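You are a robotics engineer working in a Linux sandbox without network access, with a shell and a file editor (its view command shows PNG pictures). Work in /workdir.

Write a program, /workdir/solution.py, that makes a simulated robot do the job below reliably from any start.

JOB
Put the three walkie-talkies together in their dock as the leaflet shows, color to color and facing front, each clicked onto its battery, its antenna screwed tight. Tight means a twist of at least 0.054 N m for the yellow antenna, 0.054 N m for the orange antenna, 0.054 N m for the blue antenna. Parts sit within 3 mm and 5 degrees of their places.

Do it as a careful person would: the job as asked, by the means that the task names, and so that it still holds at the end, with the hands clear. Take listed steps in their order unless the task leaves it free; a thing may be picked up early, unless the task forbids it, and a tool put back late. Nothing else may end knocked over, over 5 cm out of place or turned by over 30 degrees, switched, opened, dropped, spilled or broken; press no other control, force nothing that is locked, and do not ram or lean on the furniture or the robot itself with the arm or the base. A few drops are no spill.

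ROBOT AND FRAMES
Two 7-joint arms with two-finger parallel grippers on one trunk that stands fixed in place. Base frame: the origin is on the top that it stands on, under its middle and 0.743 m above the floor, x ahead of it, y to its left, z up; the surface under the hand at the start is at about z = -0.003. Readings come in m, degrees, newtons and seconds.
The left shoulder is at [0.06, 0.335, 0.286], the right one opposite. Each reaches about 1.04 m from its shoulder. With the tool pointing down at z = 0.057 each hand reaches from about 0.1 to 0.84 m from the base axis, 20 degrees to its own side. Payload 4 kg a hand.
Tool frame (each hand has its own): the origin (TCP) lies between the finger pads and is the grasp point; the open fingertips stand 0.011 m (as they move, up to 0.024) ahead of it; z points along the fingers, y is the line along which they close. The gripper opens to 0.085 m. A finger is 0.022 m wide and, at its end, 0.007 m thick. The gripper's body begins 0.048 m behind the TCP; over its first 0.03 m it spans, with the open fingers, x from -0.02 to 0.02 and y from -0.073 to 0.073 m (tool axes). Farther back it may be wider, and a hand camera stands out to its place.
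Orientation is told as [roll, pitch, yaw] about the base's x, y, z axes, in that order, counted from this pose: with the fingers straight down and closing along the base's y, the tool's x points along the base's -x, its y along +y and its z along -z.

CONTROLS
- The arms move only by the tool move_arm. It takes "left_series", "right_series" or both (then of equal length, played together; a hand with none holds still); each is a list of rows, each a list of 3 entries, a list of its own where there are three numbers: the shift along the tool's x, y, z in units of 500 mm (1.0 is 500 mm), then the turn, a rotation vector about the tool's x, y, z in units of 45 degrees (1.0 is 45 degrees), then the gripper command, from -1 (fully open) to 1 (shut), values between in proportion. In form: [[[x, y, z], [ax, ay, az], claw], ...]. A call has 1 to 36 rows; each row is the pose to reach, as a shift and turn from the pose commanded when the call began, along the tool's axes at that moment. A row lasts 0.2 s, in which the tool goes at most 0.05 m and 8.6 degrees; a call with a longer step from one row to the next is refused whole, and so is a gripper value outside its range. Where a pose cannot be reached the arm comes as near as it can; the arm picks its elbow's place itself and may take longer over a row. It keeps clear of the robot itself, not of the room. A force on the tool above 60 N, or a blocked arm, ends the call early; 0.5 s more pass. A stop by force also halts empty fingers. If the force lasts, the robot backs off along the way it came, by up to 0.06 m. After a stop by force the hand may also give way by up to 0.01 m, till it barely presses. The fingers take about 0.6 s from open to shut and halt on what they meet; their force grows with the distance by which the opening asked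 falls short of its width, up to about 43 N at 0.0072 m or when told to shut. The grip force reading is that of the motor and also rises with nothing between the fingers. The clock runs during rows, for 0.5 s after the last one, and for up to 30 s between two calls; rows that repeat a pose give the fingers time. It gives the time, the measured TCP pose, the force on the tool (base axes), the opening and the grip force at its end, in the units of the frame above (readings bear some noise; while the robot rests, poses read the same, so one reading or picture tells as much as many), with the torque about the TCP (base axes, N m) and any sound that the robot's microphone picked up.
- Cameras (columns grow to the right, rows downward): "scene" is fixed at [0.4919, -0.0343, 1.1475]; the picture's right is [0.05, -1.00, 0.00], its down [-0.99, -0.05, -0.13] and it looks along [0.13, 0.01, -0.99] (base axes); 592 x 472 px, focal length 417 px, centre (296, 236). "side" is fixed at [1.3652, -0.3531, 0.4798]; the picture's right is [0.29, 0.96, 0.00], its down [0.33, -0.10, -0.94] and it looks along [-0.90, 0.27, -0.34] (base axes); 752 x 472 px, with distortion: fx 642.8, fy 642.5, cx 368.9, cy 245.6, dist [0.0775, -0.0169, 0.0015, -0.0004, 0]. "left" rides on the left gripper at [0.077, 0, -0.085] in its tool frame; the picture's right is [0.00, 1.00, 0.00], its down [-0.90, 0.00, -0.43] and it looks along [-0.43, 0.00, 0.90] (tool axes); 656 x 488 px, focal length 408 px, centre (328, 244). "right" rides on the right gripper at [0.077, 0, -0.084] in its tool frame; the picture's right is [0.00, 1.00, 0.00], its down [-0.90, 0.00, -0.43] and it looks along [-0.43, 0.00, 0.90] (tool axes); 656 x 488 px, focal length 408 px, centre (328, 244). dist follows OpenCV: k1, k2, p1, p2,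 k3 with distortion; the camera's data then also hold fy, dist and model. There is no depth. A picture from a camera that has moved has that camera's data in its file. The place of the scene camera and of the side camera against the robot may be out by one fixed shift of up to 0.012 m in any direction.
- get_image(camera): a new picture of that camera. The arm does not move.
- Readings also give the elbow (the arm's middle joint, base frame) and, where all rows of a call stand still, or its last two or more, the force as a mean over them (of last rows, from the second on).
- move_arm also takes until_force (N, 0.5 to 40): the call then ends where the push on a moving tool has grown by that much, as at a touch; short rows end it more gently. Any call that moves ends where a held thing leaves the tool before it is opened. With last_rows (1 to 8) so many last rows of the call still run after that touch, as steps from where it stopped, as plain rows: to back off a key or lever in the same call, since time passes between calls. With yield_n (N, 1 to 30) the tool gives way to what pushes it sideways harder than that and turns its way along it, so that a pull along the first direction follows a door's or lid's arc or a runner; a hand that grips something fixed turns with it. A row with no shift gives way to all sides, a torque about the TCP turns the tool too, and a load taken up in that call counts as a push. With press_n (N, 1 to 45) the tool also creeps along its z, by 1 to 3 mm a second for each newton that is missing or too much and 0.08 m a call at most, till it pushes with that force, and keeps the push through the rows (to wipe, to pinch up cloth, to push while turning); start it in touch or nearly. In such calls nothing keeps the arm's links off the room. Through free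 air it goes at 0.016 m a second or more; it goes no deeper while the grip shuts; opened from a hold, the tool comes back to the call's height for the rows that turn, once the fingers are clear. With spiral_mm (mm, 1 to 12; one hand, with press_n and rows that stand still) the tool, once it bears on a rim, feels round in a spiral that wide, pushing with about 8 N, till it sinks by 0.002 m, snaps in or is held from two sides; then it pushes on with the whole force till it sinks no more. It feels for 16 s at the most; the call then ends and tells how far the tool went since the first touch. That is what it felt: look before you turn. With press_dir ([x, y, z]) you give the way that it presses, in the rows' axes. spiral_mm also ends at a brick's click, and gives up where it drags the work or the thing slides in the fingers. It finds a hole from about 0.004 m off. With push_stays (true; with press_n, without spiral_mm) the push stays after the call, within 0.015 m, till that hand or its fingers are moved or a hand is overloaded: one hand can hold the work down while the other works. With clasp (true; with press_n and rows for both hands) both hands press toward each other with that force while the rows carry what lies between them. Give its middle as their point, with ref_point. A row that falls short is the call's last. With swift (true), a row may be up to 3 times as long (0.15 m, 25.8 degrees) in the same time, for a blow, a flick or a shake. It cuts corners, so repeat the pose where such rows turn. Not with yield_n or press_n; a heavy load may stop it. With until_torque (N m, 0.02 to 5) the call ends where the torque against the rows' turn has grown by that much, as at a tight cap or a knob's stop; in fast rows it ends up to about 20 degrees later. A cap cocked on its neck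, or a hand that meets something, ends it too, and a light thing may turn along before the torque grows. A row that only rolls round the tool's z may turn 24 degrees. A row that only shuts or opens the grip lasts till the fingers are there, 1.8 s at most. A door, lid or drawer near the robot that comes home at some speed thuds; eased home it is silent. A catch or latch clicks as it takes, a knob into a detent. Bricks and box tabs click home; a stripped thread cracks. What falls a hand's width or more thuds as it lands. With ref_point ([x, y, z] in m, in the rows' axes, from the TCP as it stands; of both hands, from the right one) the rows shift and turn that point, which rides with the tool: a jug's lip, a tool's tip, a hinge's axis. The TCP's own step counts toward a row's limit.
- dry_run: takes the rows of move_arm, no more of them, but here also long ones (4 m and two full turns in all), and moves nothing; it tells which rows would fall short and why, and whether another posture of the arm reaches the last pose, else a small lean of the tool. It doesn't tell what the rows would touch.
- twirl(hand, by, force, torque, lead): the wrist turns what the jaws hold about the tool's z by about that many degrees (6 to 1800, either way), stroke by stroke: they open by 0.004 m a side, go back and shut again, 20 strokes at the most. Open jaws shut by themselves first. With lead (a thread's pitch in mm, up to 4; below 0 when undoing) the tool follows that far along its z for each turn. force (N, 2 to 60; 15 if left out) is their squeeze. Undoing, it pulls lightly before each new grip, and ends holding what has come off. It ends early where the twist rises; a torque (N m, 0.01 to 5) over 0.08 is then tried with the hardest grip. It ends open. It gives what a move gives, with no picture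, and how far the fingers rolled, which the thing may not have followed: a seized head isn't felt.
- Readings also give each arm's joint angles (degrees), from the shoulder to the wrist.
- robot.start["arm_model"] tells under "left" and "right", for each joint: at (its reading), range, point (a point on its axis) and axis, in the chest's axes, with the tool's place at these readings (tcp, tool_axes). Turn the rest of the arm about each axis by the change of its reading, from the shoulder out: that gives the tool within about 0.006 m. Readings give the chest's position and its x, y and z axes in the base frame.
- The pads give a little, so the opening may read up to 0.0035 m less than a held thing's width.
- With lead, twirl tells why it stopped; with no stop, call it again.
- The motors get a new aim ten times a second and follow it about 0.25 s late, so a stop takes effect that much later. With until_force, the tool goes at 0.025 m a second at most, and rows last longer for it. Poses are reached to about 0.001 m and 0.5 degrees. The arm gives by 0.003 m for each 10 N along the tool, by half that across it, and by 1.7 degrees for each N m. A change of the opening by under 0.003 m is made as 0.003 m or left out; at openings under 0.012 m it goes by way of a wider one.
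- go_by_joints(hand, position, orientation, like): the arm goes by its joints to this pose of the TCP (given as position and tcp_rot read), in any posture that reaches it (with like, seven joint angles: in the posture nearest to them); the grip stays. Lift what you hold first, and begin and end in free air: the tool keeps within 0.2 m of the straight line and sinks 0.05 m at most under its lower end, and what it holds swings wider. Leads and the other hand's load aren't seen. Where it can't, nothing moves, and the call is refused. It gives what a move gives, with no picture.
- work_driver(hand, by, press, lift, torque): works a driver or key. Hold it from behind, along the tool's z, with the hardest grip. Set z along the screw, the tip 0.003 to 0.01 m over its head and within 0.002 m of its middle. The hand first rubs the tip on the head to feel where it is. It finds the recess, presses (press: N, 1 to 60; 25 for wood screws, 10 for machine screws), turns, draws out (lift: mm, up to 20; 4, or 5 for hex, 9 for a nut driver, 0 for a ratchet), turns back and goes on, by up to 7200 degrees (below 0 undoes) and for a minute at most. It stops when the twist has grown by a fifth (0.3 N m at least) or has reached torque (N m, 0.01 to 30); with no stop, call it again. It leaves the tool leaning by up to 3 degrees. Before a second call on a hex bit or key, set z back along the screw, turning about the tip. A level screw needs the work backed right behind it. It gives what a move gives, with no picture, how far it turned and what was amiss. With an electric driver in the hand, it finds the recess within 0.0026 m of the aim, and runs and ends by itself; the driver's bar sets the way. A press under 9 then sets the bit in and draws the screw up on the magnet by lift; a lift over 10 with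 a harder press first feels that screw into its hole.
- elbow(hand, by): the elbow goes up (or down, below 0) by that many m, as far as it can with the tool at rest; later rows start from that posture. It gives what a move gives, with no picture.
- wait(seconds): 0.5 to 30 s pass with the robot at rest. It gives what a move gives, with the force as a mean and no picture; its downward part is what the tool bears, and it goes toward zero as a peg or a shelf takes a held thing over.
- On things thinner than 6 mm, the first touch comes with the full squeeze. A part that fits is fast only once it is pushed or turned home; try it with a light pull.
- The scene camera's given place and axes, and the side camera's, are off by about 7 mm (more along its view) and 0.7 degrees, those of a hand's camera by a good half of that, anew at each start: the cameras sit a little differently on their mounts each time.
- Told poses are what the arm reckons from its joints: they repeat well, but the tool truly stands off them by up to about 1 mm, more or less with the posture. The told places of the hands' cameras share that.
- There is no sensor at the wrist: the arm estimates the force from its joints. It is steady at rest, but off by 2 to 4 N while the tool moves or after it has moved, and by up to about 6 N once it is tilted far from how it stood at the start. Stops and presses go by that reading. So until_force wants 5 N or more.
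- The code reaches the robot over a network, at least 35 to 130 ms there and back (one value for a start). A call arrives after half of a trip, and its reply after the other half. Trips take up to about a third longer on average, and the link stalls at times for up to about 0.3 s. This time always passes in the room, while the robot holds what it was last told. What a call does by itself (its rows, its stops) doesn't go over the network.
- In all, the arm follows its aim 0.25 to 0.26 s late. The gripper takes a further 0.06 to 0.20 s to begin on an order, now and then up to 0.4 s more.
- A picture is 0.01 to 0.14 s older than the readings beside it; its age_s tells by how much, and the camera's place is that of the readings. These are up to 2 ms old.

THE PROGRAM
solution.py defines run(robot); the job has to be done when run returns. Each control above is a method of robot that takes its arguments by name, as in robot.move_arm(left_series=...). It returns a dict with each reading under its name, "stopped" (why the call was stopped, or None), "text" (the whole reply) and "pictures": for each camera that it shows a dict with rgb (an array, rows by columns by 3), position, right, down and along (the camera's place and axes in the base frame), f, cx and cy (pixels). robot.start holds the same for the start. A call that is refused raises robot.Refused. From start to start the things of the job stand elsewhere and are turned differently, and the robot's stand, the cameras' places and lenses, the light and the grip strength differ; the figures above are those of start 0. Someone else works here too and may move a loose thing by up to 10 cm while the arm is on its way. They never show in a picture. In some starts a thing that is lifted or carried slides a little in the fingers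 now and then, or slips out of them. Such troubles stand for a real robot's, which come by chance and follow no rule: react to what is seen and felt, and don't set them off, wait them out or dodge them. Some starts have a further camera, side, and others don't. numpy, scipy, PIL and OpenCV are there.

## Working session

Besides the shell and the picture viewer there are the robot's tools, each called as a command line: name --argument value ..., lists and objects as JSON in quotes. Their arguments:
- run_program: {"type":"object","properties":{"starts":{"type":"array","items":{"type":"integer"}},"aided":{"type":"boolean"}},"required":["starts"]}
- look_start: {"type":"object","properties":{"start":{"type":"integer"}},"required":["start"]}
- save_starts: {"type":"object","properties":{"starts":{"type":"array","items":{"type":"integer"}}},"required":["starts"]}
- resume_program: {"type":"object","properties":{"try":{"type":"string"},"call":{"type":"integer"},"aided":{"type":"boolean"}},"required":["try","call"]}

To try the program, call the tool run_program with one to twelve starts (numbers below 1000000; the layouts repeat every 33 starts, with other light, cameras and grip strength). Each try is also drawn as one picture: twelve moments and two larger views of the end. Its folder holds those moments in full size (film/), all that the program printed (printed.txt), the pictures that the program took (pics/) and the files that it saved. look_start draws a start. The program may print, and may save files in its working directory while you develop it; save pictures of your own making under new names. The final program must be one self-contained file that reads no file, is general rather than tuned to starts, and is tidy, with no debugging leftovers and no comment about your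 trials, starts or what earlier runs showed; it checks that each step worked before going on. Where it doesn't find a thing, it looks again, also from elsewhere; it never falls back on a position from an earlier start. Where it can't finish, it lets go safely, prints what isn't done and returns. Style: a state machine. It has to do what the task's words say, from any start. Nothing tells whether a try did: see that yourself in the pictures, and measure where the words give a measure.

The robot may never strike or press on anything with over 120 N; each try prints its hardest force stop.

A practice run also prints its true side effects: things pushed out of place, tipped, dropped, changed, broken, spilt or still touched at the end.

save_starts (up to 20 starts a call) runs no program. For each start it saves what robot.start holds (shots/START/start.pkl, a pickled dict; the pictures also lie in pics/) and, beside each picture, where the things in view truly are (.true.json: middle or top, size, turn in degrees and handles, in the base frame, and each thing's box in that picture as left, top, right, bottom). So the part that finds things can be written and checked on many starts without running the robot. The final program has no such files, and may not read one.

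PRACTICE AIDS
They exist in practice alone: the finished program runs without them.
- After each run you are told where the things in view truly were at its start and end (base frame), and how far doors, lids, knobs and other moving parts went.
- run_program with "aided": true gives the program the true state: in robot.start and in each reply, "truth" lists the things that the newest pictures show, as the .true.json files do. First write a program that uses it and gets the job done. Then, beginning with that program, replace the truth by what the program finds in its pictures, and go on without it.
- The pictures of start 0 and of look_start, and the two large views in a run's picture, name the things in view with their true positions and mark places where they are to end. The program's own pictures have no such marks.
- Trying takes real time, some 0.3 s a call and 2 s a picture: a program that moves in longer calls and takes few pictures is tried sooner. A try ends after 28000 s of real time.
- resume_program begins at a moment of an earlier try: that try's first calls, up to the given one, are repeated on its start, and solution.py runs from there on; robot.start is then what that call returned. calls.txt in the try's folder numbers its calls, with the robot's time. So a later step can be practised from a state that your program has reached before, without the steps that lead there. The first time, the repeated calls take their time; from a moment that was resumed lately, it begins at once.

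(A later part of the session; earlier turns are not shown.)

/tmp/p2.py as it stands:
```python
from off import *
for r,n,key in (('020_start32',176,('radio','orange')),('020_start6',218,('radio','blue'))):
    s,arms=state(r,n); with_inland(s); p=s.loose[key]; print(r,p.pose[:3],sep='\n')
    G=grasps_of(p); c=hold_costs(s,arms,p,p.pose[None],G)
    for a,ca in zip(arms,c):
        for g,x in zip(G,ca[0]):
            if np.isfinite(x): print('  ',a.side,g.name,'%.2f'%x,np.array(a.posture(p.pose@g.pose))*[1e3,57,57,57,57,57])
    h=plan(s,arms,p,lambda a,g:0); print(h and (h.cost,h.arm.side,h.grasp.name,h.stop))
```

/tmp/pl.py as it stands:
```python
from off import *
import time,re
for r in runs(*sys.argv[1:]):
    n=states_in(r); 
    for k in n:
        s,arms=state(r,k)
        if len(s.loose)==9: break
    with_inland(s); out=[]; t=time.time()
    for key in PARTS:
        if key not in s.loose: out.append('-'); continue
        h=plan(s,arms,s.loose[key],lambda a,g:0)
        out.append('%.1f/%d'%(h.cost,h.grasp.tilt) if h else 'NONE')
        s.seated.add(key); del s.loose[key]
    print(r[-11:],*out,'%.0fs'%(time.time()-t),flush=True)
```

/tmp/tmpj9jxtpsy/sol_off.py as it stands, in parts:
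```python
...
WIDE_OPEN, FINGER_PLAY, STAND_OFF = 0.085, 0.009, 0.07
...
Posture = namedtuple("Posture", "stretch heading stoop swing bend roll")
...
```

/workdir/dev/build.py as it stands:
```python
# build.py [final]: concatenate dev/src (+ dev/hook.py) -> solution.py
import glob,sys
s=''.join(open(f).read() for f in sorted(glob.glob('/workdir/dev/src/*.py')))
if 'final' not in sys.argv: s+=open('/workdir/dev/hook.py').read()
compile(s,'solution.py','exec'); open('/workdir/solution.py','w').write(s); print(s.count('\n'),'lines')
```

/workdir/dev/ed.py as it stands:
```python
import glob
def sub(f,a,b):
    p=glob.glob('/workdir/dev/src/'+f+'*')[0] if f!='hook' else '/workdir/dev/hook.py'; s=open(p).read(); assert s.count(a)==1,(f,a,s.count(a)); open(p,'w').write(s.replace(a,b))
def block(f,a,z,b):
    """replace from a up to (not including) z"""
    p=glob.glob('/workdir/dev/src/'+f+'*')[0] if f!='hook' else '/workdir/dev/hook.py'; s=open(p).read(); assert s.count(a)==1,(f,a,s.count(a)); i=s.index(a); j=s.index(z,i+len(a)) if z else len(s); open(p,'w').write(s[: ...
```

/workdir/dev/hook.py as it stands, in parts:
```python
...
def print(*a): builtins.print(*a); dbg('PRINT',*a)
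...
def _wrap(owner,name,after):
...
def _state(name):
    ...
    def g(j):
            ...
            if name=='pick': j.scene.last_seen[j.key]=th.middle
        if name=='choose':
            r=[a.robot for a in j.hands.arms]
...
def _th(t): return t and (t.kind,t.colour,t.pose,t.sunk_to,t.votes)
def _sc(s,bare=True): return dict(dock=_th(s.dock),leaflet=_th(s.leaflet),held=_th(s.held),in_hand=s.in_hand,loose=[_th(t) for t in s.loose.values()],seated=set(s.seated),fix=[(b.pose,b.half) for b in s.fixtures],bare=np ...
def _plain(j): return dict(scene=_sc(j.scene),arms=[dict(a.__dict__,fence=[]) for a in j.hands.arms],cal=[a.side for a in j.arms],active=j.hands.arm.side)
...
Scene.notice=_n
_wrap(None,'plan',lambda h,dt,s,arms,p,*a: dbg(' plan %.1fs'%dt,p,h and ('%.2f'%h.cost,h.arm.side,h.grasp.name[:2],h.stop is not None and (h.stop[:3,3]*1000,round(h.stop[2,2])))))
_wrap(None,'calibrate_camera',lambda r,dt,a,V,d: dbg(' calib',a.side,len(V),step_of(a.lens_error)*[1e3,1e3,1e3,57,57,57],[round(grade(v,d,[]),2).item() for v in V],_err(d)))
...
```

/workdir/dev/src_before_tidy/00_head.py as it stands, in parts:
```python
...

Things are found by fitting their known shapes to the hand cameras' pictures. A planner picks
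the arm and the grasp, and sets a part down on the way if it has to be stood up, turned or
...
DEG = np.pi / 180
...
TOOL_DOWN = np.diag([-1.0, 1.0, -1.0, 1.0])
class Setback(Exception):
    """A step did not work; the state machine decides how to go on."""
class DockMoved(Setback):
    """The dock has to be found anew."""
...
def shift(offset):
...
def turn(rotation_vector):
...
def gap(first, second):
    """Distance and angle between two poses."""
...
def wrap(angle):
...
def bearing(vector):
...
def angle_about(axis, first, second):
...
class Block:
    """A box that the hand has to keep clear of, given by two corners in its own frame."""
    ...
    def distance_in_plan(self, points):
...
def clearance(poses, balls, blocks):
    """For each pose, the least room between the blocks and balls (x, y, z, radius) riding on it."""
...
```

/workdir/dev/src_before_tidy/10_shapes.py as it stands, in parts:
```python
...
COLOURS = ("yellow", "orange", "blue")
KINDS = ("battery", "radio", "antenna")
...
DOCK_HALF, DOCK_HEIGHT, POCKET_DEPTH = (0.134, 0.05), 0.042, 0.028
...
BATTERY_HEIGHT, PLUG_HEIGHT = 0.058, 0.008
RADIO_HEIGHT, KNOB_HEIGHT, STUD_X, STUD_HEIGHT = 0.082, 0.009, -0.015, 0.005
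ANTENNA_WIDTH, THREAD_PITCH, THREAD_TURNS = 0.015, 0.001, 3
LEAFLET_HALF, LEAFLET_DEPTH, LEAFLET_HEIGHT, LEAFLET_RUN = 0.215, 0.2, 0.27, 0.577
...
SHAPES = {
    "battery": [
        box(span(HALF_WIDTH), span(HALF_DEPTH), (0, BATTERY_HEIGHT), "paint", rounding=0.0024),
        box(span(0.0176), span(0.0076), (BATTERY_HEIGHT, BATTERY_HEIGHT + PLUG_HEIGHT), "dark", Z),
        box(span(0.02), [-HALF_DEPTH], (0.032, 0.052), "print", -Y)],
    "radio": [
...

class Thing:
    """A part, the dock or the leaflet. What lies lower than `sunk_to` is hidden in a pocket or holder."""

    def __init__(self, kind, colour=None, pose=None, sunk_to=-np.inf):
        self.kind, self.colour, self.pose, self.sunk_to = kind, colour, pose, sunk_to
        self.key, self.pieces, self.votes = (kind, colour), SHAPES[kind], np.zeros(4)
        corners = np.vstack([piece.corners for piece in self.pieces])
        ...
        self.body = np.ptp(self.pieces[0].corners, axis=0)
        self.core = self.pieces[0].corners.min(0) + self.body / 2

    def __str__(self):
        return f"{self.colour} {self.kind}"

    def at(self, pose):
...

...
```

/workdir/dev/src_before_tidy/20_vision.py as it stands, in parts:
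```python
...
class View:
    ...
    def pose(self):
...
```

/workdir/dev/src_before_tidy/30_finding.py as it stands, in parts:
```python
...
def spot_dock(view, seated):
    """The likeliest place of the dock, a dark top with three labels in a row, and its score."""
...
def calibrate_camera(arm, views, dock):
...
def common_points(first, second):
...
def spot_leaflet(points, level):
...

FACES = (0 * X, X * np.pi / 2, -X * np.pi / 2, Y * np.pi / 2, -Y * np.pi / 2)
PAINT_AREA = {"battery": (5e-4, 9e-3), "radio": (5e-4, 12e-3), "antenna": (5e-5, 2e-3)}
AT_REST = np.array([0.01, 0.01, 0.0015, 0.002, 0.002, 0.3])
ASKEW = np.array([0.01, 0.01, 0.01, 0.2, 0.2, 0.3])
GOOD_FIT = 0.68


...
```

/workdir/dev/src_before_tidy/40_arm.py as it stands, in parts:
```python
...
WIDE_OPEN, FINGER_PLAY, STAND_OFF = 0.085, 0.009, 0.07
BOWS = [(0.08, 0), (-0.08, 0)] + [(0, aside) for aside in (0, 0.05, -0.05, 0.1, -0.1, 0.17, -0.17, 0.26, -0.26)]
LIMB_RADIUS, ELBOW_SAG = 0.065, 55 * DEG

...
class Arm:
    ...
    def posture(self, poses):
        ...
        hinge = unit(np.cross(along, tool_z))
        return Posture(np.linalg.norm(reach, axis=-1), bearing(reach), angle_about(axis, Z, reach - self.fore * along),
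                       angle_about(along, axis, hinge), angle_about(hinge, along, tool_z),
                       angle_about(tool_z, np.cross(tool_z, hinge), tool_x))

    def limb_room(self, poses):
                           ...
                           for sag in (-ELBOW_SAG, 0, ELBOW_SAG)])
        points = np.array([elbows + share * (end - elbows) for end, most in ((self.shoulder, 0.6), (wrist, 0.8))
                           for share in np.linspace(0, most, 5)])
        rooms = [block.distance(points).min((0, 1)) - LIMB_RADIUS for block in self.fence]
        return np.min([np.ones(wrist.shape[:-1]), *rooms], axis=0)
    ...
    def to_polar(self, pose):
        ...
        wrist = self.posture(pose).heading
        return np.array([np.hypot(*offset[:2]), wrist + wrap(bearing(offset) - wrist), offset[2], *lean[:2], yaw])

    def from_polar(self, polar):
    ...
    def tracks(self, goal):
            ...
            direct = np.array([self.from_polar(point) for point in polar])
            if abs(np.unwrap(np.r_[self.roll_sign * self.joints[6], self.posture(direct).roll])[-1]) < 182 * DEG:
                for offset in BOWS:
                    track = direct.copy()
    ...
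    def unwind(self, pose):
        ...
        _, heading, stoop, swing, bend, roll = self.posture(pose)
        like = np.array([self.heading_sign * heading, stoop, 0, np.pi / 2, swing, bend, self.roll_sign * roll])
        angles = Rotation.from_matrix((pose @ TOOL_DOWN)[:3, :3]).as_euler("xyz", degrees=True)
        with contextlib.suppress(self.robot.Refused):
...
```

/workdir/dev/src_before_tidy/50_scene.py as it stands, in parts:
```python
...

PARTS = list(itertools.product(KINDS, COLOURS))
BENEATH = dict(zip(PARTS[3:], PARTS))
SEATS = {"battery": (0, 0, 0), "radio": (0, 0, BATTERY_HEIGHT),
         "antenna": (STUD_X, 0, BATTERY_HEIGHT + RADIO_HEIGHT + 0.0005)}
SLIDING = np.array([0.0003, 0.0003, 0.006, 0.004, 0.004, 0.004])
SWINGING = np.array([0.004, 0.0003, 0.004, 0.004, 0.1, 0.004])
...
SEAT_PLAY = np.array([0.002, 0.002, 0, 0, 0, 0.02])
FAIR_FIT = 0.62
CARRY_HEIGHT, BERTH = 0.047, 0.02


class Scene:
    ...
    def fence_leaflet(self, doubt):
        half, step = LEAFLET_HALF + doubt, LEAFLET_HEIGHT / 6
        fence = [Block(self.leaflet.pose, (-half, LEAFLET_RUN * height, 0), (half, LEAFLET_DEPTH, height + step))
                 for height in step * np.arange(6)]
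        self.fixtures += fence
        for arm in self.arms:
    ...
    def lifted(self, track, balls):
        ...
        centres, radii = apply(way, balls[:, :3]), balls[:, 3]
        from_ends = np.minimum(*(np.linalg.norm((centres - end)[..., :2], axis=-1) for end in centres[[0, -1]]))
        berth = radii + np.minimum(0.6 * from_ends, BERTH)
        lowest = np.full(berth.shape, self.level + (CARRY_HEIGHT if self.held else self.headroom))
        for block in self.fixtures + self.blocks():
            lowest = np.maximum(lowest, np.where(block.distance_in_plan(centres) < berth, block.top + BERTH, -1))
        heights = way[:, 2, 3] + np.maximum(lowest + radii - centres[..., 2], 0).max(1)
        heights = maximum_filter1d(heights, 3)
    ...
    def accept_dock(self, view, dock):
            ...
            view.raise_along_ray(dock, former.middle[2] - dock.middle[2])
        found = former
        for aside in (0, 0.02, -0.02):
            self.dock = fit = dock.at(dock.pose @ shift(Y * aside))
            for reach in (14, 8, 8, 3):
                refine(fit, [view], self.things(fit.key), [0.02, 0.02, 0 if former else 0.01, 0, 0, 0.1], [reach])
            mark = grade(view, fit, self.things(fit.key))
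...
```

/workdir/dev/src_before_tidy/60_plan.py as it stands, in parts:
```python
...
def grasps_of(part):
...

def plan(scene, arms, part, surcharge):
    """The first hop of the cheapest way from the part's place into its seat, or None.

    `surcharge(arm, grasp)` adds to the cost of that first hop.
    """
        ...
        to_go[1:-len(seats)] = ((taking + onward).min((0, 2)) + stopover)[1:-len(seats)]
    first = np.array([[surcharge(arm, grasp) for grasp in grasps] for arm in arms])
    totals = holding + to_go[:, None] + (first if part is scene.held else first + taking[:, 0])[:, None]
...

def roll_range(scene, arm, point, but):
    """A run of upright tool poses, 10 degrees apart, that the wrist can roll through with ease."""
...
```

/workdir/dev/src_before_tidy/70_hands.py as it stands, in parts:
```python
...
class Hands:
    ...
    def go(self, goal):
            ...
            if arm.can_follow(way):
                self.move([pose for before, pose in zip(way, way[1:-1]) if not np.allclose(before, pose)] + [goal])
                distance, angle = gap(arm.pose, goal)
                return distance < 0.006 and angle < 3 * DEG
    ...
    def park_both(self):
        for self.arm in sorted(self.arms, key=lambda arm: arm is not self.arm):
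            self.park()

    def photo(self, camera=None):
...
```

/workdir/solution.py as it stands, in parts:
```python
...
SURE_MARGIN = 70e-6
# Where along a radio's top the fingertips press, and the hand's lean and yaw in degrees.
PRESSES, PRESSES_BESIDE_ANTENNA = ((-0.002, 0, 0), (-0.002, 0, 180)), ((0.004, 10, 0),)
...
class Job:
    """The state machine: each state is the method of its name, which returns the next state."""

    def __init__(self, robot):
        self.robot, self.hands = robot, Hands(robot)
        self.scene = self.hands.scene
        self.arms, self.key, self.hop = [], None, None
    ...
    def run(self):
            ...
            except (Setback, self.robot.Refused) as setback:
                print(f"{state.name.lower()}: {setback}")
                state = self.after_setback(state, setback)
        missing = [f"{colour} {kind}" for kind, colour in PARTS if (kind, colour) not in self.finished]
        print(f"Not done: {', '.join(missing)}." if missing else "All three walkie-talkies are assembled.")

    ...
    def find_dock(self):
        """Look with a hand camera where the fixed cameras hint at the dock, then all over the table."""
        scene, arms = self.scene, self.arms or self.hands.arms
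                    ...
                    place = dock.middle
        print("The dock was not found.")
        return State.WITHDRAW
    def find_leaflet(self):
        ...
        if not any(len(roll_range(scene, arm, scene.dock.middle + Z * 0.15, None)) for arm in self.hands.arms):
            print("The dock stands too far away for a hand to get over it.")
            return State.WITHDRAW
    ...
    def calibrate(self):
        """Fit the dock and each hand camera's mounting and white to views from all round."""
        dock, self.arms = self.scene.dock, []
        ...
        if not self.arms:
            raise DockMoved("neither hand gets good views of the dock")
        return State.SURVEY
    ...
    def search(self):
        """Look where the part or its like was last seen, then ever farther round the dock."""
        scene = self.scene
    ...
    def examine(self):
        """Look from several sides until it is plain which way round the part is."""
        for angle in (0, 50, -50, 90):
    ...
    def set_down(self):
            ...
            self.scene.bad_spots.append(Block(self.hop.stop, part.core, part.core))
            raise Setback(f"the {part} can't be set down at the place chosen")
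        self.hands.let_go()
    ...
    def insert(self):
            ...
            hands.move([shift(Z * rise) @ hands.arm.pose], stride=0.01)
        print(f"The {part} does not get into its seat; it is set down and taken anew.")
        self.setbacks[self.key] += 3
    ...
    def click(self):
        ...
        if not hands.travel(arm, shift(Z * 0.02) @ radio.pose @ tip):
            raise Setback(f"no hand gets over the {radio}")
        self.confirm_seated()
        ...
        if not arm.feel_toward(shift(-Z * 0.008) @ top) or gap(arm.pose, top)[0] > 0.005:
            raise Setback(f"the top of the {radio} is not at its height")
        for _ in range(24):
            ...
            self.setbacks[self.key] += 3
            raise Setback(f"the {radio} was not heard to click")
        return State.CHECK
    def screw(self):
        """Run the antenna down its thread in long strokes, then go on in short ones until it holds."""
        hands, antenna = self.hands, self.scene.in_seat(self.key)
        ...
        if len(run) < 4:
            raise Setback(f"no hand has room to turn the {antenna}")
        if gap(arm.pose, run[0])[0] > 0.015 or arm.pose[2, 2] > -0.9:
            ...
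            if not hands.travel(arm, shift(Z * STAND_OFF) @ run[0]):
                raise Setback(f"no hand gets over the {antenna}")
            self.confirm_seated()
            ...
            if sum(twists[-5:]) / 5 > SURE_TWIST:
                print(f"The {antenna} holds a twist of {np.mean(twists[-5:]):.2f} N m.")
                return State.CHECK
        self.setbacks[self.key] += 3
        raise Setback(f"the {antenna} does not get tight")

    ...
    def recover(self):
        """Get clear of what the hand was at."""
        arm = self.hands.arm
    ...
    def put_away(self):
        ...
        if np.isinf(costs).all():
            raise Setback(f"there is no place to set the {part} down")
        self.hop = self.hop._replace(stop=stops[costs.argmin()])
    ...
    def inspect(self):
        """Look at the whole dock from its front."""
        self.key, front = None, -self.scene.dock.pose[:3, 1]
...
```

```bash
cd /workdir && cat > /tmp/e.py <<'EOF'
from ed import *
# ---- shapes
sub('10','''class Thing:
''','''class Key(namedtuple("Key", "kind colour")):
    def __str__(self):
        return f"{self.colour} {self.kind}"


class Thing:
''')
sub('10','''        self.key, self.pieces, self.votes = (kind, colour), SHAPES[kind], np.zeros(4)''',
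'''        self.key, self.pieces, self.votes = Key(kind, colour), SHAPES[kind], np.zeros(4)''')
sub('10','''        self.core = self.pieces[0].corners.min(0) + self.body / 2

    def __str__(self):
        return f"{self.colour} {self.kind}"
''','''        self.core = self.pieces[0].corners.min(0) + self.body / 2

    def __str__(self):
        return str(self.key)
''')
# ---- finding
sub('30','''FACES = (0 * X''','''# The turns that leave a part standing or tip it onto one of its sides.
FACES = (0 * X''')
sub('30','''AT_REST = np''','''# Leeways for `refine`.
AT_REST = np''')
sub('30','''GOOD_FIT = 0.68
''','''GOOD_FIT, FAIR_FIT = 0.68, 0.62
''')
sub('50','''FAIR_FIT = 0.62
CARRY_HEIGHT, BERTH = 0.047, 0.02
''','''CARRY_HEIGHT, OVER_PARTS, BERTH = 0.047, 0.112, 0.02
''')
# ---- arm
sub('40','''BOWS = [(0.08, 0), (-0.08, 0)] + [(0, aside) for aside in (0, 0.05, -0.05, 0.1, -0.1, 0.17, -0.17, 0.26, -0.26)]
''','''# How far the middle of a way may be shifted, along it and across it.
BOWS = [(0.08, 0), (-0.08, 0), (0, 0)]
BOWS += [(0, side * aside) for aside in (0.05, 0.1, 0.17, 0.26) for side in (1, -1)]
''')
sub('40','''        return Posture(np.linalg.norm(reach, axis=-1), bearing(reach), angle_about(axis, Z, reach - self.fore * along),
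                       angle_about(along, axis, hinge), angle_about(hinge, along, tool_z),
                       angle_about(tool_z, np.cross(tool_z, hinge), tool_x))
''','''        return Posture(stretch=np.linalg.norm(reach, axis=-1), heading=bearing(reach),
                       stoop=angle_about(axis, Z, reach - self.fore * along),
                       swing=angle_about(along, axis, hinge), bend=angle_about(hinge, along, tool_z),
                       roll=angle_about(tool_z, np.cross(tool_z, hinge), tool_x))
''')
sub('40','''        points = np.array([elbows + share * (end - elbows) for end, most in ((self.shoulder, 0.6), (wrist, 0.8))
''','''        points = np.array([elbows + share * (end - elbows)
                           for end, most in ((self.shoulder, 0.6), (wrist, 0.8))
''')
sub('40','''        return np.array([np.hypot(*offset[:2]), wrist + wrap(bearing(offset) - wrist), offset[2], *lean[:2], yaw])
''','''        heading = wrist + wrap(bearing(offset) - wrist)
        return np.array([np.hypot(*offset[:2]), heading, offset[2], *lean[:2], yaw])
''')
sub('40','''            if abs(np.unwrap(np.r_[self.roll_sign * self.joints[6], self.posture(direct).roll])[-1]) < 182 * DEG:
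''','''            rolls = np.unwrap(np.r_[self.roll_sign * self.joints[6], self.posture(direct).roll])
            if abs(rolls[-1]) < 182 * DEG:
''')
sub('40','''        like = np.array([self.heading_sign * heading, stoop, 0, np.pi / 2, swing, bend, self.roll_sign * roll])
''','''        like = np.r_[self.heading_sign * heading, stoop, 0, np.pi / 2, swing, bend, self.roll_sign * roll]
''')
# ---- scene
sub('50','''PARTS = list(itertools.product(KINDS, COLOURS))
''','''PARTS = [Key(kind, colour) for kind in KINDS for colour in COLOURS]
''')
sub('50','''SLIDING = np''','''# Leeways for `refine`.
SLIDING = np''')
sub('50','''        half, step = LEAFLET_HALF + doubt, LEAFLET_HEIGHT / 6
        fence = [Block(self.leaflet.pose, (-half, LEAFLET_RUN * height, 0), (half, LEAFLET_DEPTH, height + step))
                 for height in step * np.arange(6)]
''','''        """Cover the leaflet with a stair of blocks that hands and arms keep clear of."""
        half, step = LEAFLET_HALF + doubt, LEAFLET_HEIGHT / 6
        fence = [Block(self.leaflet.pose, (-half, LEAFLET_RUN * z, 0), (half, LEAFLET_DEPTH, z + step))
                 for z in step * np.arange(6)]
''')
sub('50','''        from_ends = np.minimum(*(np.linalg.norm((centres - end)[..., :2], axis=-1) for end in centres[[0, -1]]))
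''','''        from_ends = np.linalg.norm((centres - centres[[0, -1], None])[..., :2], axis=-1).min(0)
''')
sub('50','''            lowest = np.maximum(lowest, np.where(block.distance_in_plan(centres) < berth, block.top + BERTH, -1))
''','''            over = block.distance_in_plan(centres) < berth
            lowest[over] = np.maximum(lowest[over], block.top + BERTH)
''')
sub('50','''        found = former
''','''        found, leeway = former, [0.02, 0.02, 0 if former else 0.01, 0, 0, 0.1]
''')
sub('50','''self.things(fit.key), [0.02, 0.02, 0 if former else 0.01, 0, 0, 0.1], [reach])''','''self.things(fit.key), leeway, [reach])''')
# ---- plan
sub('60','def plan(scene','def first_hop(scene')
# ---- hands
sub('70','''                self.move([pose for before, pose in zip(way, way[1:-1]) if not np.allclose(before, pose)] + [goal])
''','''                corners = [pose for before, pose in zip(way, way[1:-1]) if not np.allclose(before, pose)]
                self.move([*corners, goal])
''')
sub('70','''        for self.arm in sorted(self.arms, key=lambda arm: arm is not self.arm):
            self.park()
''','''        for arm in self.working_arm_first():
            self.arm = arm
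            self.park()

    def working_arm_first(self):
        return sorted(self.arms, key=lambda arm: arm is not self.arm)
''')
sub('hook',"_wrap(None,'plan',","_wrap(None,'first_hop',")
sub('hook',"if name=='choose':","if name=='plan':")
sub('hook',"seated=set(s.seated)","seated=set(map(tuple,s.seated))")
sub('hook',"holders={k:(b.pose","holders={tuple(k):(b.pose")
EOF
dev/py /tmp/e.py
cat > dev/src/80_job.py <<'EOF'


# ---------------------------------------------------------------- the job

State = Enum("State", "CLEAR_VIEW FIND_DOCK FIND_LEAFLET CALIBRATE SURVEY CHOOSE SEARCH PLAN EXAMINE "
                      "PICK SET_DOWN INSERT CLICK SCREW CHECK RECOVER PUT_AWAY INSPECT WITHDRAW DONE")

FASTENING = {"battery": State.CHECK, "radio": State.CLICK, "antenna": State.SCREW}
# Wrist roll, distance and lean of the views of the dock that show how a hand's camera is mounted.
CALIBRATION_VIEWS = ((100, 0.28, (0, 0, 0)), (50, 0.21, (15, 0, 0)), (0, 0.26, (0, 22, 0)),
                     (-50, 0.21, (-15, 0, 0)), (-100, 0.19, (0, 0, 0)))
# By how much area of labels and knobs one way round has to suit a part better than the others.
SURE_MARGIN = 70e-6
# How far above its seat a part meets the rim, and how far it rests before it is fastened.
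RIM = {"battery": POCKET_DEPTH, "radio": PLUG_HEIGHT, "antenna": 0.009}
FIRST_REST = {"battery": 0.0, "radio": 0.0015, "antenna": 0.002}
AIMS = ((0, 0), (0, 0), (0.002, 0), (-0.002, 0), (0, 0.002), (0, -0.002))
# Where along a radio's top the fingertips press, and the hand's lean and yaw in degrees.
PRESSES, PRESSES_BESIDE_ANTENNA = ((-0.002, 0, 0), (-0.002, 0, 180)), ((0.004, 10, 0),)
PRESS_SPREAD, CLICK_FORCE, CLICKS = 0.014, 50, {"snap", "click"}
# The fingers slip on a tight antenna; in a long stroke they would lever the radio off its battery.
FREE_RUN, LIGHT_GRIP, FULL_GRIP = THREAD_TURNS * 2 * np.pi - 15 * DEG, 0.009, 0.0
SHORT_STROKES = list(itertools.product([LIGHT_GRIP] * 3 + [FULL_GRIP] * 4, (24, 12, 28, 16, 20)))
# Tight is 0.054 N m; the rest allows for the error of the arm's estimate.
SURE_TWIST = 0.095
# A part is given up when its setbacks add up to this; a grave one counts more.
MOST_SETBACKS, GRAVE = 10, 3


def listing(keys):
    return ", ".join(str(key) for key in PARTS if key in keys)


class Job:
    """The state machine: each state is the method of its name, which returns the next state.

    A part's usual round is CHOOSE, PLAN, PICK, INSERT, CLICK or SCREW, CHECK. A state that finds
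    that its step did not work raises a Setback, which leads by way of RECOVER back to CHOOSE.
    """

    def __init__(self, robot):
        self.robot, self.hands = robot, Hands(robot)
        self.scene = self.hands.scene
        self.arms, self.key, self.hop = [], None, None
        self.finished, self.abandoned = set(), set()
        self.setbacks, self.turned, self.grasps_tried = Counter(), Counter(), defaultdict(list)

    def run(self):
        state = State.CLEAR_VIEW
        while state is not State.DONE:
            try:
                state = getattr(self, state.name.lower())()
            except (Setback, self.robot.Refused) as setback:
                print(f"{state.name.lower()}: {setback}")
                state = self.after_setback(state, setback)
        missing = set(PARTS) - self.finished
        print(f"Not done: {listing(missing)}." if missing else "All three walkie-talkies are assembled.")

    def after_setback(self, state, setback):
        if state is State.WITHDRAW:
            return State.DONE
        self.count_setback(1)
        if self.setbacks[self.key] > MOST_SETBACKS + GRAVE:
            return State.WITHDRAW
        return State.FIND_DOCK if isinstance(setback, DockMoved) else State.RECOVER

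    def count_setback(self, weight):
        self.setbacks[self.key] += weight
        if self.setbacks[self.key] >= MOST_SETBACKS:
            self.abandoned.add(self.key)

    def observe(self, target, distance, dislike=None):
        view = self.hands.look(target, distance, self.arms, dislike=dislike)
        if view:
            self.scene.notice(view)
        return view

    # -- getting to know the scene

    def clear_view(self):
        """Take both hands out of the fixed cameras' way."""
        self.hands.park_both()
        return State.FIND_DOCK

    def find_dock(self):
        """Look with a hand camera where the fixed cameras hint at the dock, then all over the table."""
        scene, arms = self.scene, self.arms or self.hands.arms
        cameras = [name for name in self.robot.start["pictures"] if name in ("scene", "side")]
        hints = [spot_dock(self.hands.photo(name), scene.seated) for name in cameras]
        places = [dock.middle for _, dock in sorted(hints, key=lambda hint: -hint[0])]
        places += [np.array([x, y, 0]) for x in (0.45, 0.75, 0.2) for y in (0, 0.35, -0.35)]
        if self.arms:
            places = [scene.dock.middle] + [p for p in places if np.linalg.norm(p - scene.dock.middle) < 0.3]
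        for place in places:
            for distance in (0.36 if self.arms else 0.5, 0.45):
                view = self.hands.look(place, distance, arms)
                score, dock = spot_dock(view, scene.seated) if view else (0, None)
                if score > 0.4:
                    if scene.accept_dock(view, dock):
                        return State.CHOOSE if self.arms else State.FIND_LEAFLET
                    place = dock.middle
        print("The dock was not found.")
        return State.WITHDRAW

    def find_leaflet(self):
        """Find the standing leaflet in pairs of views; until then the hands stay higher than it."""
        scene, points = self.scene, np.zeros((0, 3))
        if not any(len(roll_range(scene, arm, scene.dock.middle + Z * 0.15)) for arm in self.hands.arms):
            print("The dock stands too far away for a hand to get over it.")
            return State.WITHDRAW
        places = [scene.beside_dock(x, y) for y in (0.12, 0.3, -0.2) for x in (-0.25, 0.25)]
        for _ in range(6):
            place = places.pop(0)
            views = [self.hands.look(place + side * scene.dock.pose[:3, 0], 0.5, self.hands.arms)
                     for side in (0.035, -0.035)]
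            if all(views):
                points = np.vstack([points, common_points(*views)])
            seen_before = scene.leaflet
            scene.leaflet, doubt = spot_leaflet(points, scene.level)
            if scene.leaflet and (doubt < 0.06 or seen_before):
                scene.fence_leaflet(doubt)
                break
            if scene.leaflet:
                places.insert(0, scene.leaflet.pose[:3, 3] + Z * 0.03)
        scene.headroom = OVER_PARTS
        return State.CALIBRATE

    def calibrate(self):
        """Fit the dock and each hand camera's mounting and white to views from all round."""
        dock, self.arms = self.scene.dock, []
        for arm in self.hands.working_arm_first():
            way_round = np.copysign(DEG, arm.posture(arm.pose).roll)
            views = [self.hands.look(dock.pose[:3, 3], distance, [arm], lean,
                                     lambda poses: 3 * np.abs(arm.posture(poses).roll - roll * way_round))
                     for roll, distance, lean in CALIBRATION_VIEWS]
            if calibrate_camera(arm, [view for view in views if view], dock):
                self.arms.append(arm)
        if not self.arms:
            raise DockMoved("neither hand gets good views of the dock")
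        return State.SURVEY

    def survey(self):
        """Look for the parts round the dock."""
        places = [self.scene.beside_dock(x, y) for x, y in ((-0.29, -0.05), (0, 0.08), (0.29, -0.05))]
        for place in sorted(places, key=lambda place: np.linalg.norm(place - self.hands.arm.shoulder)):
            self.observe(place, 0.36)
        return State.CHOOSE

    # -- deciding on a part

    def due(self):
        """The parts still to be done in the leaflet's present step."""
        ready = [key for key in PARTS if key not in self.finished | self.abandoned
                 and (key not in BENEATH or BENEATH[key] in self.finished)]
        return [key for key in ready if key.kind == ready[0].kind]

    def choose(self):
        """Finish what is begun, then look for what is missing, and only then take up a new part."""
        scene = self.scene
        if scene.held:
            return State.PUT_AWAY if self.key in self.abandoned else State.PLAN
        if not self.due():
            return State.INSPECT
        unfastened = [key for key in self.due() if key in scene.seated]
        if unfastened:
            self.key = unfastened[0]
            return FASTENING[self.key.kind]
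        missing = [key for key in PARTS if key not in {*scene.loose, *scene.seated, *self.abandoned}]
        if missing:
            self.key = missing[0]
            return State.SEARCH
        return State.PLAN

    def search(self):
        """Look where the part or its like was last seen, then ever farther round the dock."""
        scene = self.scene
        seen = sorted(scene.last_seen, key=lambda key: (key != self.key, key.kind != self.key.kind))
        start = np.r_[scene.last_seen[seen[0]][:2], scene.level + 0.03] if seen else scene.dock.middle
        places = [scene.beside_dock(x, y) for x in (-0.44, -0.22, 0, 0.22, 0.44) for y in (-0.15, 0.05, 0.25)]
        places.sort(key=lambda place: np.linalg.norm(place - start))
        for place in [start, start, *places]:
            facing = self.hands.arm.pose[:3, 0]
            view = self.observe(place, 0.33, lambda poses: np.abs(poses[:, :3, 0] @ facing))
            if view and self.key not in scene.loose and scene.sees_seated(view, self.key):
                scene.seated.add(self.key)
            if self.key in {*scene.loose, *scene.seated}:
                return State.CHOOSE
        print(f"The {self.key} is nowhere to be seen.")
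        self.abandoned.add(self.key)
        return State.CHOOSE

    def plan(self):
        """Settle on the handiest of the parts due, for a far seat rather than a near one."""
        scene = self.scene
        parts = [scene.held] if scene.held else [scene.loose[key] for key in self.due()]
        hops = list(filter(None, (first_hop(scene, self.arms, part, self.surcharge) for part in parts)))
        if not hops and scene.held:
            return State.PUT_AWAY
        if not hops:
            self.key = parts[-1].key
            del scene.loose[self.key]
            self.count_setback(GRAVE)
            raise Setback(f"no hand can get at the {self.key}")
        source = parts[-1].middle
        self.hop = min(hops, key=lambda h: h.cost - 3 * np.linalg.norm(scene.in_seat(h.key).middle - source))
        self.key = self.hop.key
        if scene.held:
            return self.placing()
        return State.PICK if self.knows_front() else State.EXAMINE

    def surcharge(self, key, arm, grasp):
        """A held part keeps its grasp; else a change of arm and grasps used before cost extra."""
        if self.scene.held:
            return 0 if arm is self.hop.arm and grasp.name == self.hop.grasp.name else np.inf
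        tried = self.grasps_tried[key, arm]
        return 0.5 * (arm is not self.hands.arm) + 0.4 * len(tried) + 1.2 * tried.count(grasp.name)

    def knows_front(self):
        votes = self.scene.loose[self.key].votes
        return self.key.kind == "antenna" or votes[0] - votes[1:].max() > SURE_MARGIN

    def placing(self):
        return State.INSERT if self.hop.stop is None else State.SET_DOWN

    def examine(self):
        """Look from several sides until it is plain which way round the part is."""
        for angle in (0, 50, -50, 90):
            part = self.scene.loose[self.key]
            side = turn(Z * angle * DEG)[:3, :3] @ part.pose[:3, 1 if part.pose[2, 2] > 0.7 else 0]
            self.observe(part.middle, 0.21, lambda poses: -3 * np.abs(poses[:, :3, 0] @ side))
            if self.key not in self.scene.loose or self.knows_front():
                return State.CHOOSE
        del self.scene.loose[self.key]
        raise Setback(f"can't tell the front of the {self.key} from its back")

    # -- bringing it to its seat

    def pick(self):
        """Go to the stand-off, make sure that the part is still there, and take it."""
        _, key, arm, grasp, _ = self.hop
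        planned = self.scene.loose[key].pose
        self.grasps_tried[key, arm].append(grasp.name)
        arm.asked_opening = grasp.width + FINGER_PLAY
        if not self.hands.travel(arm, planned @ grasp.pose @ shift(-Z * STAND_OFF)):
            raise Setback(f"the {arm.side} hand finds no way to the {key}")
        self.scene.notice(self.hands.photo(), expected=key)
        part = self.scene.loose.get(key)
        if part is None or np.any(np.greater(gap(planned, part.pose), (0.008, 8 * DEG))):
            self.grasps_tried[key, arm].pop()
            raise Setback(f"the {key} is not where it was")
        self.hands.take(part, grasp)
        return self.placing()

    def set_down(self):
        """Put the part on the table, to be taken with another grasp or by the other hand."""
        part, stop, hover = self.scene.held, self.hop.stop, 0.025
        if not self.hands.carry_over(stop, hover) or abs(self.hands.lower_onto(stop, hover)) > 0.009:
            self.scene.bad_spots.append(Block(stop, part.core, part.core))
            raise Setback(f"the {part} can't be set down at the place chosen")
        self.hands.let_go()
        self.scene.loose[self.key] = part
        self.hands.arm.back_off()
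        self.scene.notice(self.hands.photo(), expected=self.key)
        self.count_setback(0.5)
        return State.CHOOSE

    def handiest_spin(self, antenna):
        """The turn about its stud at which the antenna is best put on, with the wrist wound back."""
        arm, grasp = self.hop.arm, self.hop.grasp
        spins = np.array([turn(Z * yaw * DEG) for yaw in range(0, 360, 10)])
        seats = self.scene.in_seat(antenna.key).pose @ spins
        costs = hold_costs(self.scene, [arm], antenna, seats, [grasp]).ravel()
        return spins[np.argmin(costs + np.abs(arm.posture(seats @ grasp.pose).roll + 70 * DEG))]

    def insert(self):
        """Aim by sight from just over the seat, and let go only once the part has sunk in."""
        hands, scene, part = self.hands, self.scene, self.scene.held
        spin = self.handiest_spin(part) if part.kind == "antenna" else np.eye(4)
        hover = RIM[part.kind] + 0.011

        def seat():
            return scene.in_seat(self.key).pose @ spin

        for aim in AIMS if hands.carry_over(seat(), hover + 0.04) else ():
            hands.move([hands.hand_for(seat(), hover)] * 2, stride=0.015)
            view = hands.photo()
            scene.notice(view)
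            if not hands.holds_squarely():
                break
            if self.key in BENEATH:
                scene.sees_seated(view, BENEATH[self.key])
            proud = hands.lower_onto(shift(scene.dock.pose[:3, :2] @ aim) @ seat(), hover)
            if abs(proud - FIRST_REST[part.kind]) < 0.003 or (part.kind == "antenna" and hands.has_caught()):
                hands.let_go()
                scene.seated.add(self.key)
                self.turned[self.key] = 0
                return FASTENING[part.kind]
            rise = seat()[2, 3] + hover + 0.004 - part.pose[2, 3]
            hands.move([shift(Z * rise) @ hands.arm.pose], stride=0.01)
        print(f"The {part} does not get into its seat; it is set down and taken anew.")
        self.count_setback(GRAVE)
        return State.PUT_AWAY

    # -- fastening it

    def click(self):
        """Press ever harder on the radio's top, a fingertip either side of knob and stud, till it clicks."""
        hands, radio = self.hands, self.scene.in_seat(self.key)
        hands.arm.back_off(0.05)
        presses = PRESSES_BESIDE_ANTENNA if Key("antenna", radio.colour) in self.scene.seated else PRESSES
        tips = [shift([x, 0, RADIO_HEIGHT + 0.011 * lean * DEG]) @ turn(Y * lean * DEG) @ turn(Z * yaw * DEG)
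                @ TOOL_DOWN @ shift(-Z * fingertip_lead(PRESS_SPREAD)) for x, lean, yaw in presses]
        _, arm, tip = min(((arm.strain(radio.pose @ tip) + gap(arm.pose, radio.pose @ tip)[1] / 3
                            + (arm is not hands.arm), arm, tip) for arm in self.arms for tip in tips),
                          key=lambda option: option[0])
        arm.asked_opening = PRESS_SPREAD
        if not hands.travel(arm, shift(Z * 0.02) @ radio.pose @ tip):
            raise Setback(f"no hand gets over the {radio}")
        self.confirm_seated()
        top = self.scene.in_seat(self.key).pose @ tip
        arm.heard.clear()
        if not arm.feel_toward(shift(-Z * 0.008) @ top) or gap(arm.pose, top)[0] > 0.005:
            raise Setback(f"the top of the {radio} is not at its height")
        for _ in range(24):
            if arm.heard & CLICKS or arm.force[2] > CLICK_FORCE:
                break
            if not arm.follow([shift(-Z * 0.002) @ arm.pose]):
                break
        if not arm.heard & CLICKS:
            self.count_setback(GRAVE)
            raise Setback(f"the {radio} was not heard to click")
        return State.CHECK

    def screw(self):
        """Run the antenna down its thread in long strokes, then go on in short ones until it holds."""
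        hands, antenna = self.hands, self.scene.in_seat(self.key)
        point = (antenna.pose @ grasps_of(antenna)[0].pose)[:3, 3]
        arm, sweep = max(((arm, roll_range(self.scene, arm, point, self.key)) for arm in self.arms),
                         key=lambda option: len(option[1]) + 6 * (option[0] is hands.arm))
        if len(sweep) < 4:
            raise Setback(f"no hand has room to turn the {antenna}")
        if gap(arm.pose, sweep[0])[0] > 0.015 or arm.pose[2, 2] > -0.9:
            hands.arm.back_off()
            arm.asked_opening = ANTENNA_WIDTH + FINGER_PLAY
            if not hands.travel(arm, shift(Z * STAND_OFF) @ sweep[0]):
                raise Setback(f"no hand gets over the {antenna}")
            self.confirm_seated()
        start = shift(self.scene.in_seat(self.key).middle - antenna.middle) @ sweep[0]
        while self.turned[self.key] < FREE_RUN:
            angle = np.clip(FREE_RUN - self.turned[self.key], 10 * DEG, (len(sweep) - 1) * 10 * DEG)
            self.turned[self.key] += angle
            hands.stroke(start, angle, LIGHT_GRIP)
        twists = []
        for opening, angle in SHORT_STROKES:
            twists.append(hands.stroke(start, angle * DEG, opening))
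            if sum(twists[-5:]) / 5 > SURE_TWIST:
                print(f"The {antenna} holds a twist of {np.mean(twists[-5:]):.2f} N m.")
                return State.CHECK
        self.count_setback(GRAVE)
        raise Setback(f"the {antenna} does not get tight")

    def confirm_seated(self):
        view = self.hands.photo()
        self.scene.notice(view)
        if self.scene.sees_seated(view, self.key) is False:
            self.scene.seated.remove(self.key)
            raise Setback(f"the {self.key} is not in its seat")

    def check(self):
        """Back off and see that the part stays in its seat."""
        arm = self.hands.arm
        arm.back_off(0.08)
        if "pop" in arm.heard:
            print(f"The {self.key.colour} radio has come off its battery.")
            self.finished.discard(Key("radio", self.key.colour))
        arm.heard.clear()
        self.confirm_seated()
        self.finished.add(self.key)
        return State.CHOOSE

    # -- setbacks and the end

    def recover(self):
        """Get clear of what the hand was at."""
        arm = self.hands.arm
        if self.scene.held:
            self.hands.move([shift(Z * 0.03) @ arm.pose], stride=0.01)
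        elif clearance(arm.pose, hand_balls(arm.opening), self.scene.blocks()) < 0.008:
            if arm.asked_opening < arm.opening - 0.002:
                self.hands.let_go()
            arm.back_off()
        return State.CHOOSE if self.arms else State.FIND_DOCK

    def put_away(self):
        """Find a place on the table for the held part."""
        scene, part = self.scene, self.scene.held
        stops = np.array([resting(part, face, yaw * DEG, spot, scene.level) for face in FACES
                          for spot in scene.free_spots(part.middle) for yaw in range(0, 360, 30)])
        costs = hold_costs(scene, [self.hop.arm], part, stops.reshape(-1, 4, 4), [self.hop.grasp])
        if np.isinf(costs).all():
            raise Setback(f"there is no place to set the {part} down")
        self.hop = self.hop._replace(stop=stops[costs.argmin()])
        return State.SET_DOWN

    def inspect(self):
        """Look at the whole dock from its front."""
        self.key, dock = None, self.scene.dock
        view = self.observe(dock.middle + Z * 0.1, 0.32, lambda poses: 2 * poses[:, :3, 0] @ dock.pose[:3, 1])
        amiss = {key for key in self.finished if view and self.scene.sees_seated(view, key) is False}
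        if amiss:
            self.finished -= amiss
            raise Setback(f"not in place: {listing(amiss)}")
        return State.WITHDRAW

    def withdraw(self):
        """Let go of anything still held and take both hands aside."""
        if self.scene.held:
            self.hands.put_down_here()
        self.hands.park_both()
        return State.DONE


def run(robot):
    Job(robot).run()
EOF
cat > /tmp/e.py <<'EOF'
from ed import *
sub('60','`surcharge(arm, grasp)`','`surcharge(key, arm, grasp)`')
sub('60','[[surcharge(arm, grasp) for','[[surcharge(part.key, arm, grasp) for')
sub('60','def roll_range(scene, arm, point, but):','def roll_range(scene, arm, point, but=None):')
EOF
dev/py /tmp/e.py; sed -i 's/h=plan(s,arms,\(.*\),lambda a,g:0)/h=first_hop(s,arms,\1,lambda k,a,g:0)/' /tmp/pl.py /tmp/p2.py; python3 dev/build.py; awk 'length>110 {print FILENAME":"FNR": "$0}' dev/src/*.py; dev/py /tmp/p2.py | tail -4
cat > /tmp/unused.py <<'EOF'
import ast,glob,collections,re,builtins
s=''.join(open(f).read() for f in sorted(glob.glob('/workdir/dev/src/*.py')))
t=ast.parse(s)
loads=collections.Counter(); stores=set()
for n in ast.walk(t):
    if isinstance(n,ast.Name):
        if isinstance(n.ctx,ast.Load): loads[n.id]+=1
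        else: stores.add(n.id)
    elif isinstance(n,ast.Attribute):
        if isinstance(n.ctx,ast.Load): loads[n.attr]+=1
        else: stores.add(n.attr)
    elif isinstance(n,(ast.FunctionDef,ast.ClassDef)): stores.add(n.name)
    elif isinstance(n,ast.arg): stores.add(n.arg)
    elif isinstance(n,ast.alias): stores.add(n.asname or n.name)
print('unused',sorted(x for x in stores if not loads[x]))
print('undefined',sorted({n.id for n in ast.walk(t) if isinstance(n,ast.Name)}-stores-set(dir(builtins))))
for f in ast.walk(t):
    if isinstance(f,ast.FunctionDef):
        st={n.id for n in ast.walk(f) if isinstance(n,ast.Name) and isinstance(n.ctx,ast.Store)}|{a.arg for a in f.args.args}; ld={n.id for n in ast.walk(f) if isinstance(n,ast.Name) and isinstance(n.ctx,ast.Load)}
        u=st-ld-{'_','self'}
        if u: print(f.name,u)
EOF
python3 /tmp/unused.py
```

```text
1898 lines
(np.float64(7.1414987947937565), 'left', (90, 60, np.float64(0.05600000000000001)), array([[-0.87,  0.5 ,  0.  , -0.33],
       [-0.5 , -0.87,  0.  ,  0.13],
       [ 0.  ,  0.  ,  1.  , -0.01],
       [ 0.  ,  0.  ,  0.  ,  1.  ]]))
unused ['_', '__init__', '__str__', 'calibrate', 'check', 'choose', 'clear_view', 'click', 'examine', 'find_dock', 'find_leaflet', 'inspect', 'pick', 'plan', 'put_away', 'recover', 'screw', 'search', 'set_down', 'survey', 'withdraw']
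undefined []
```

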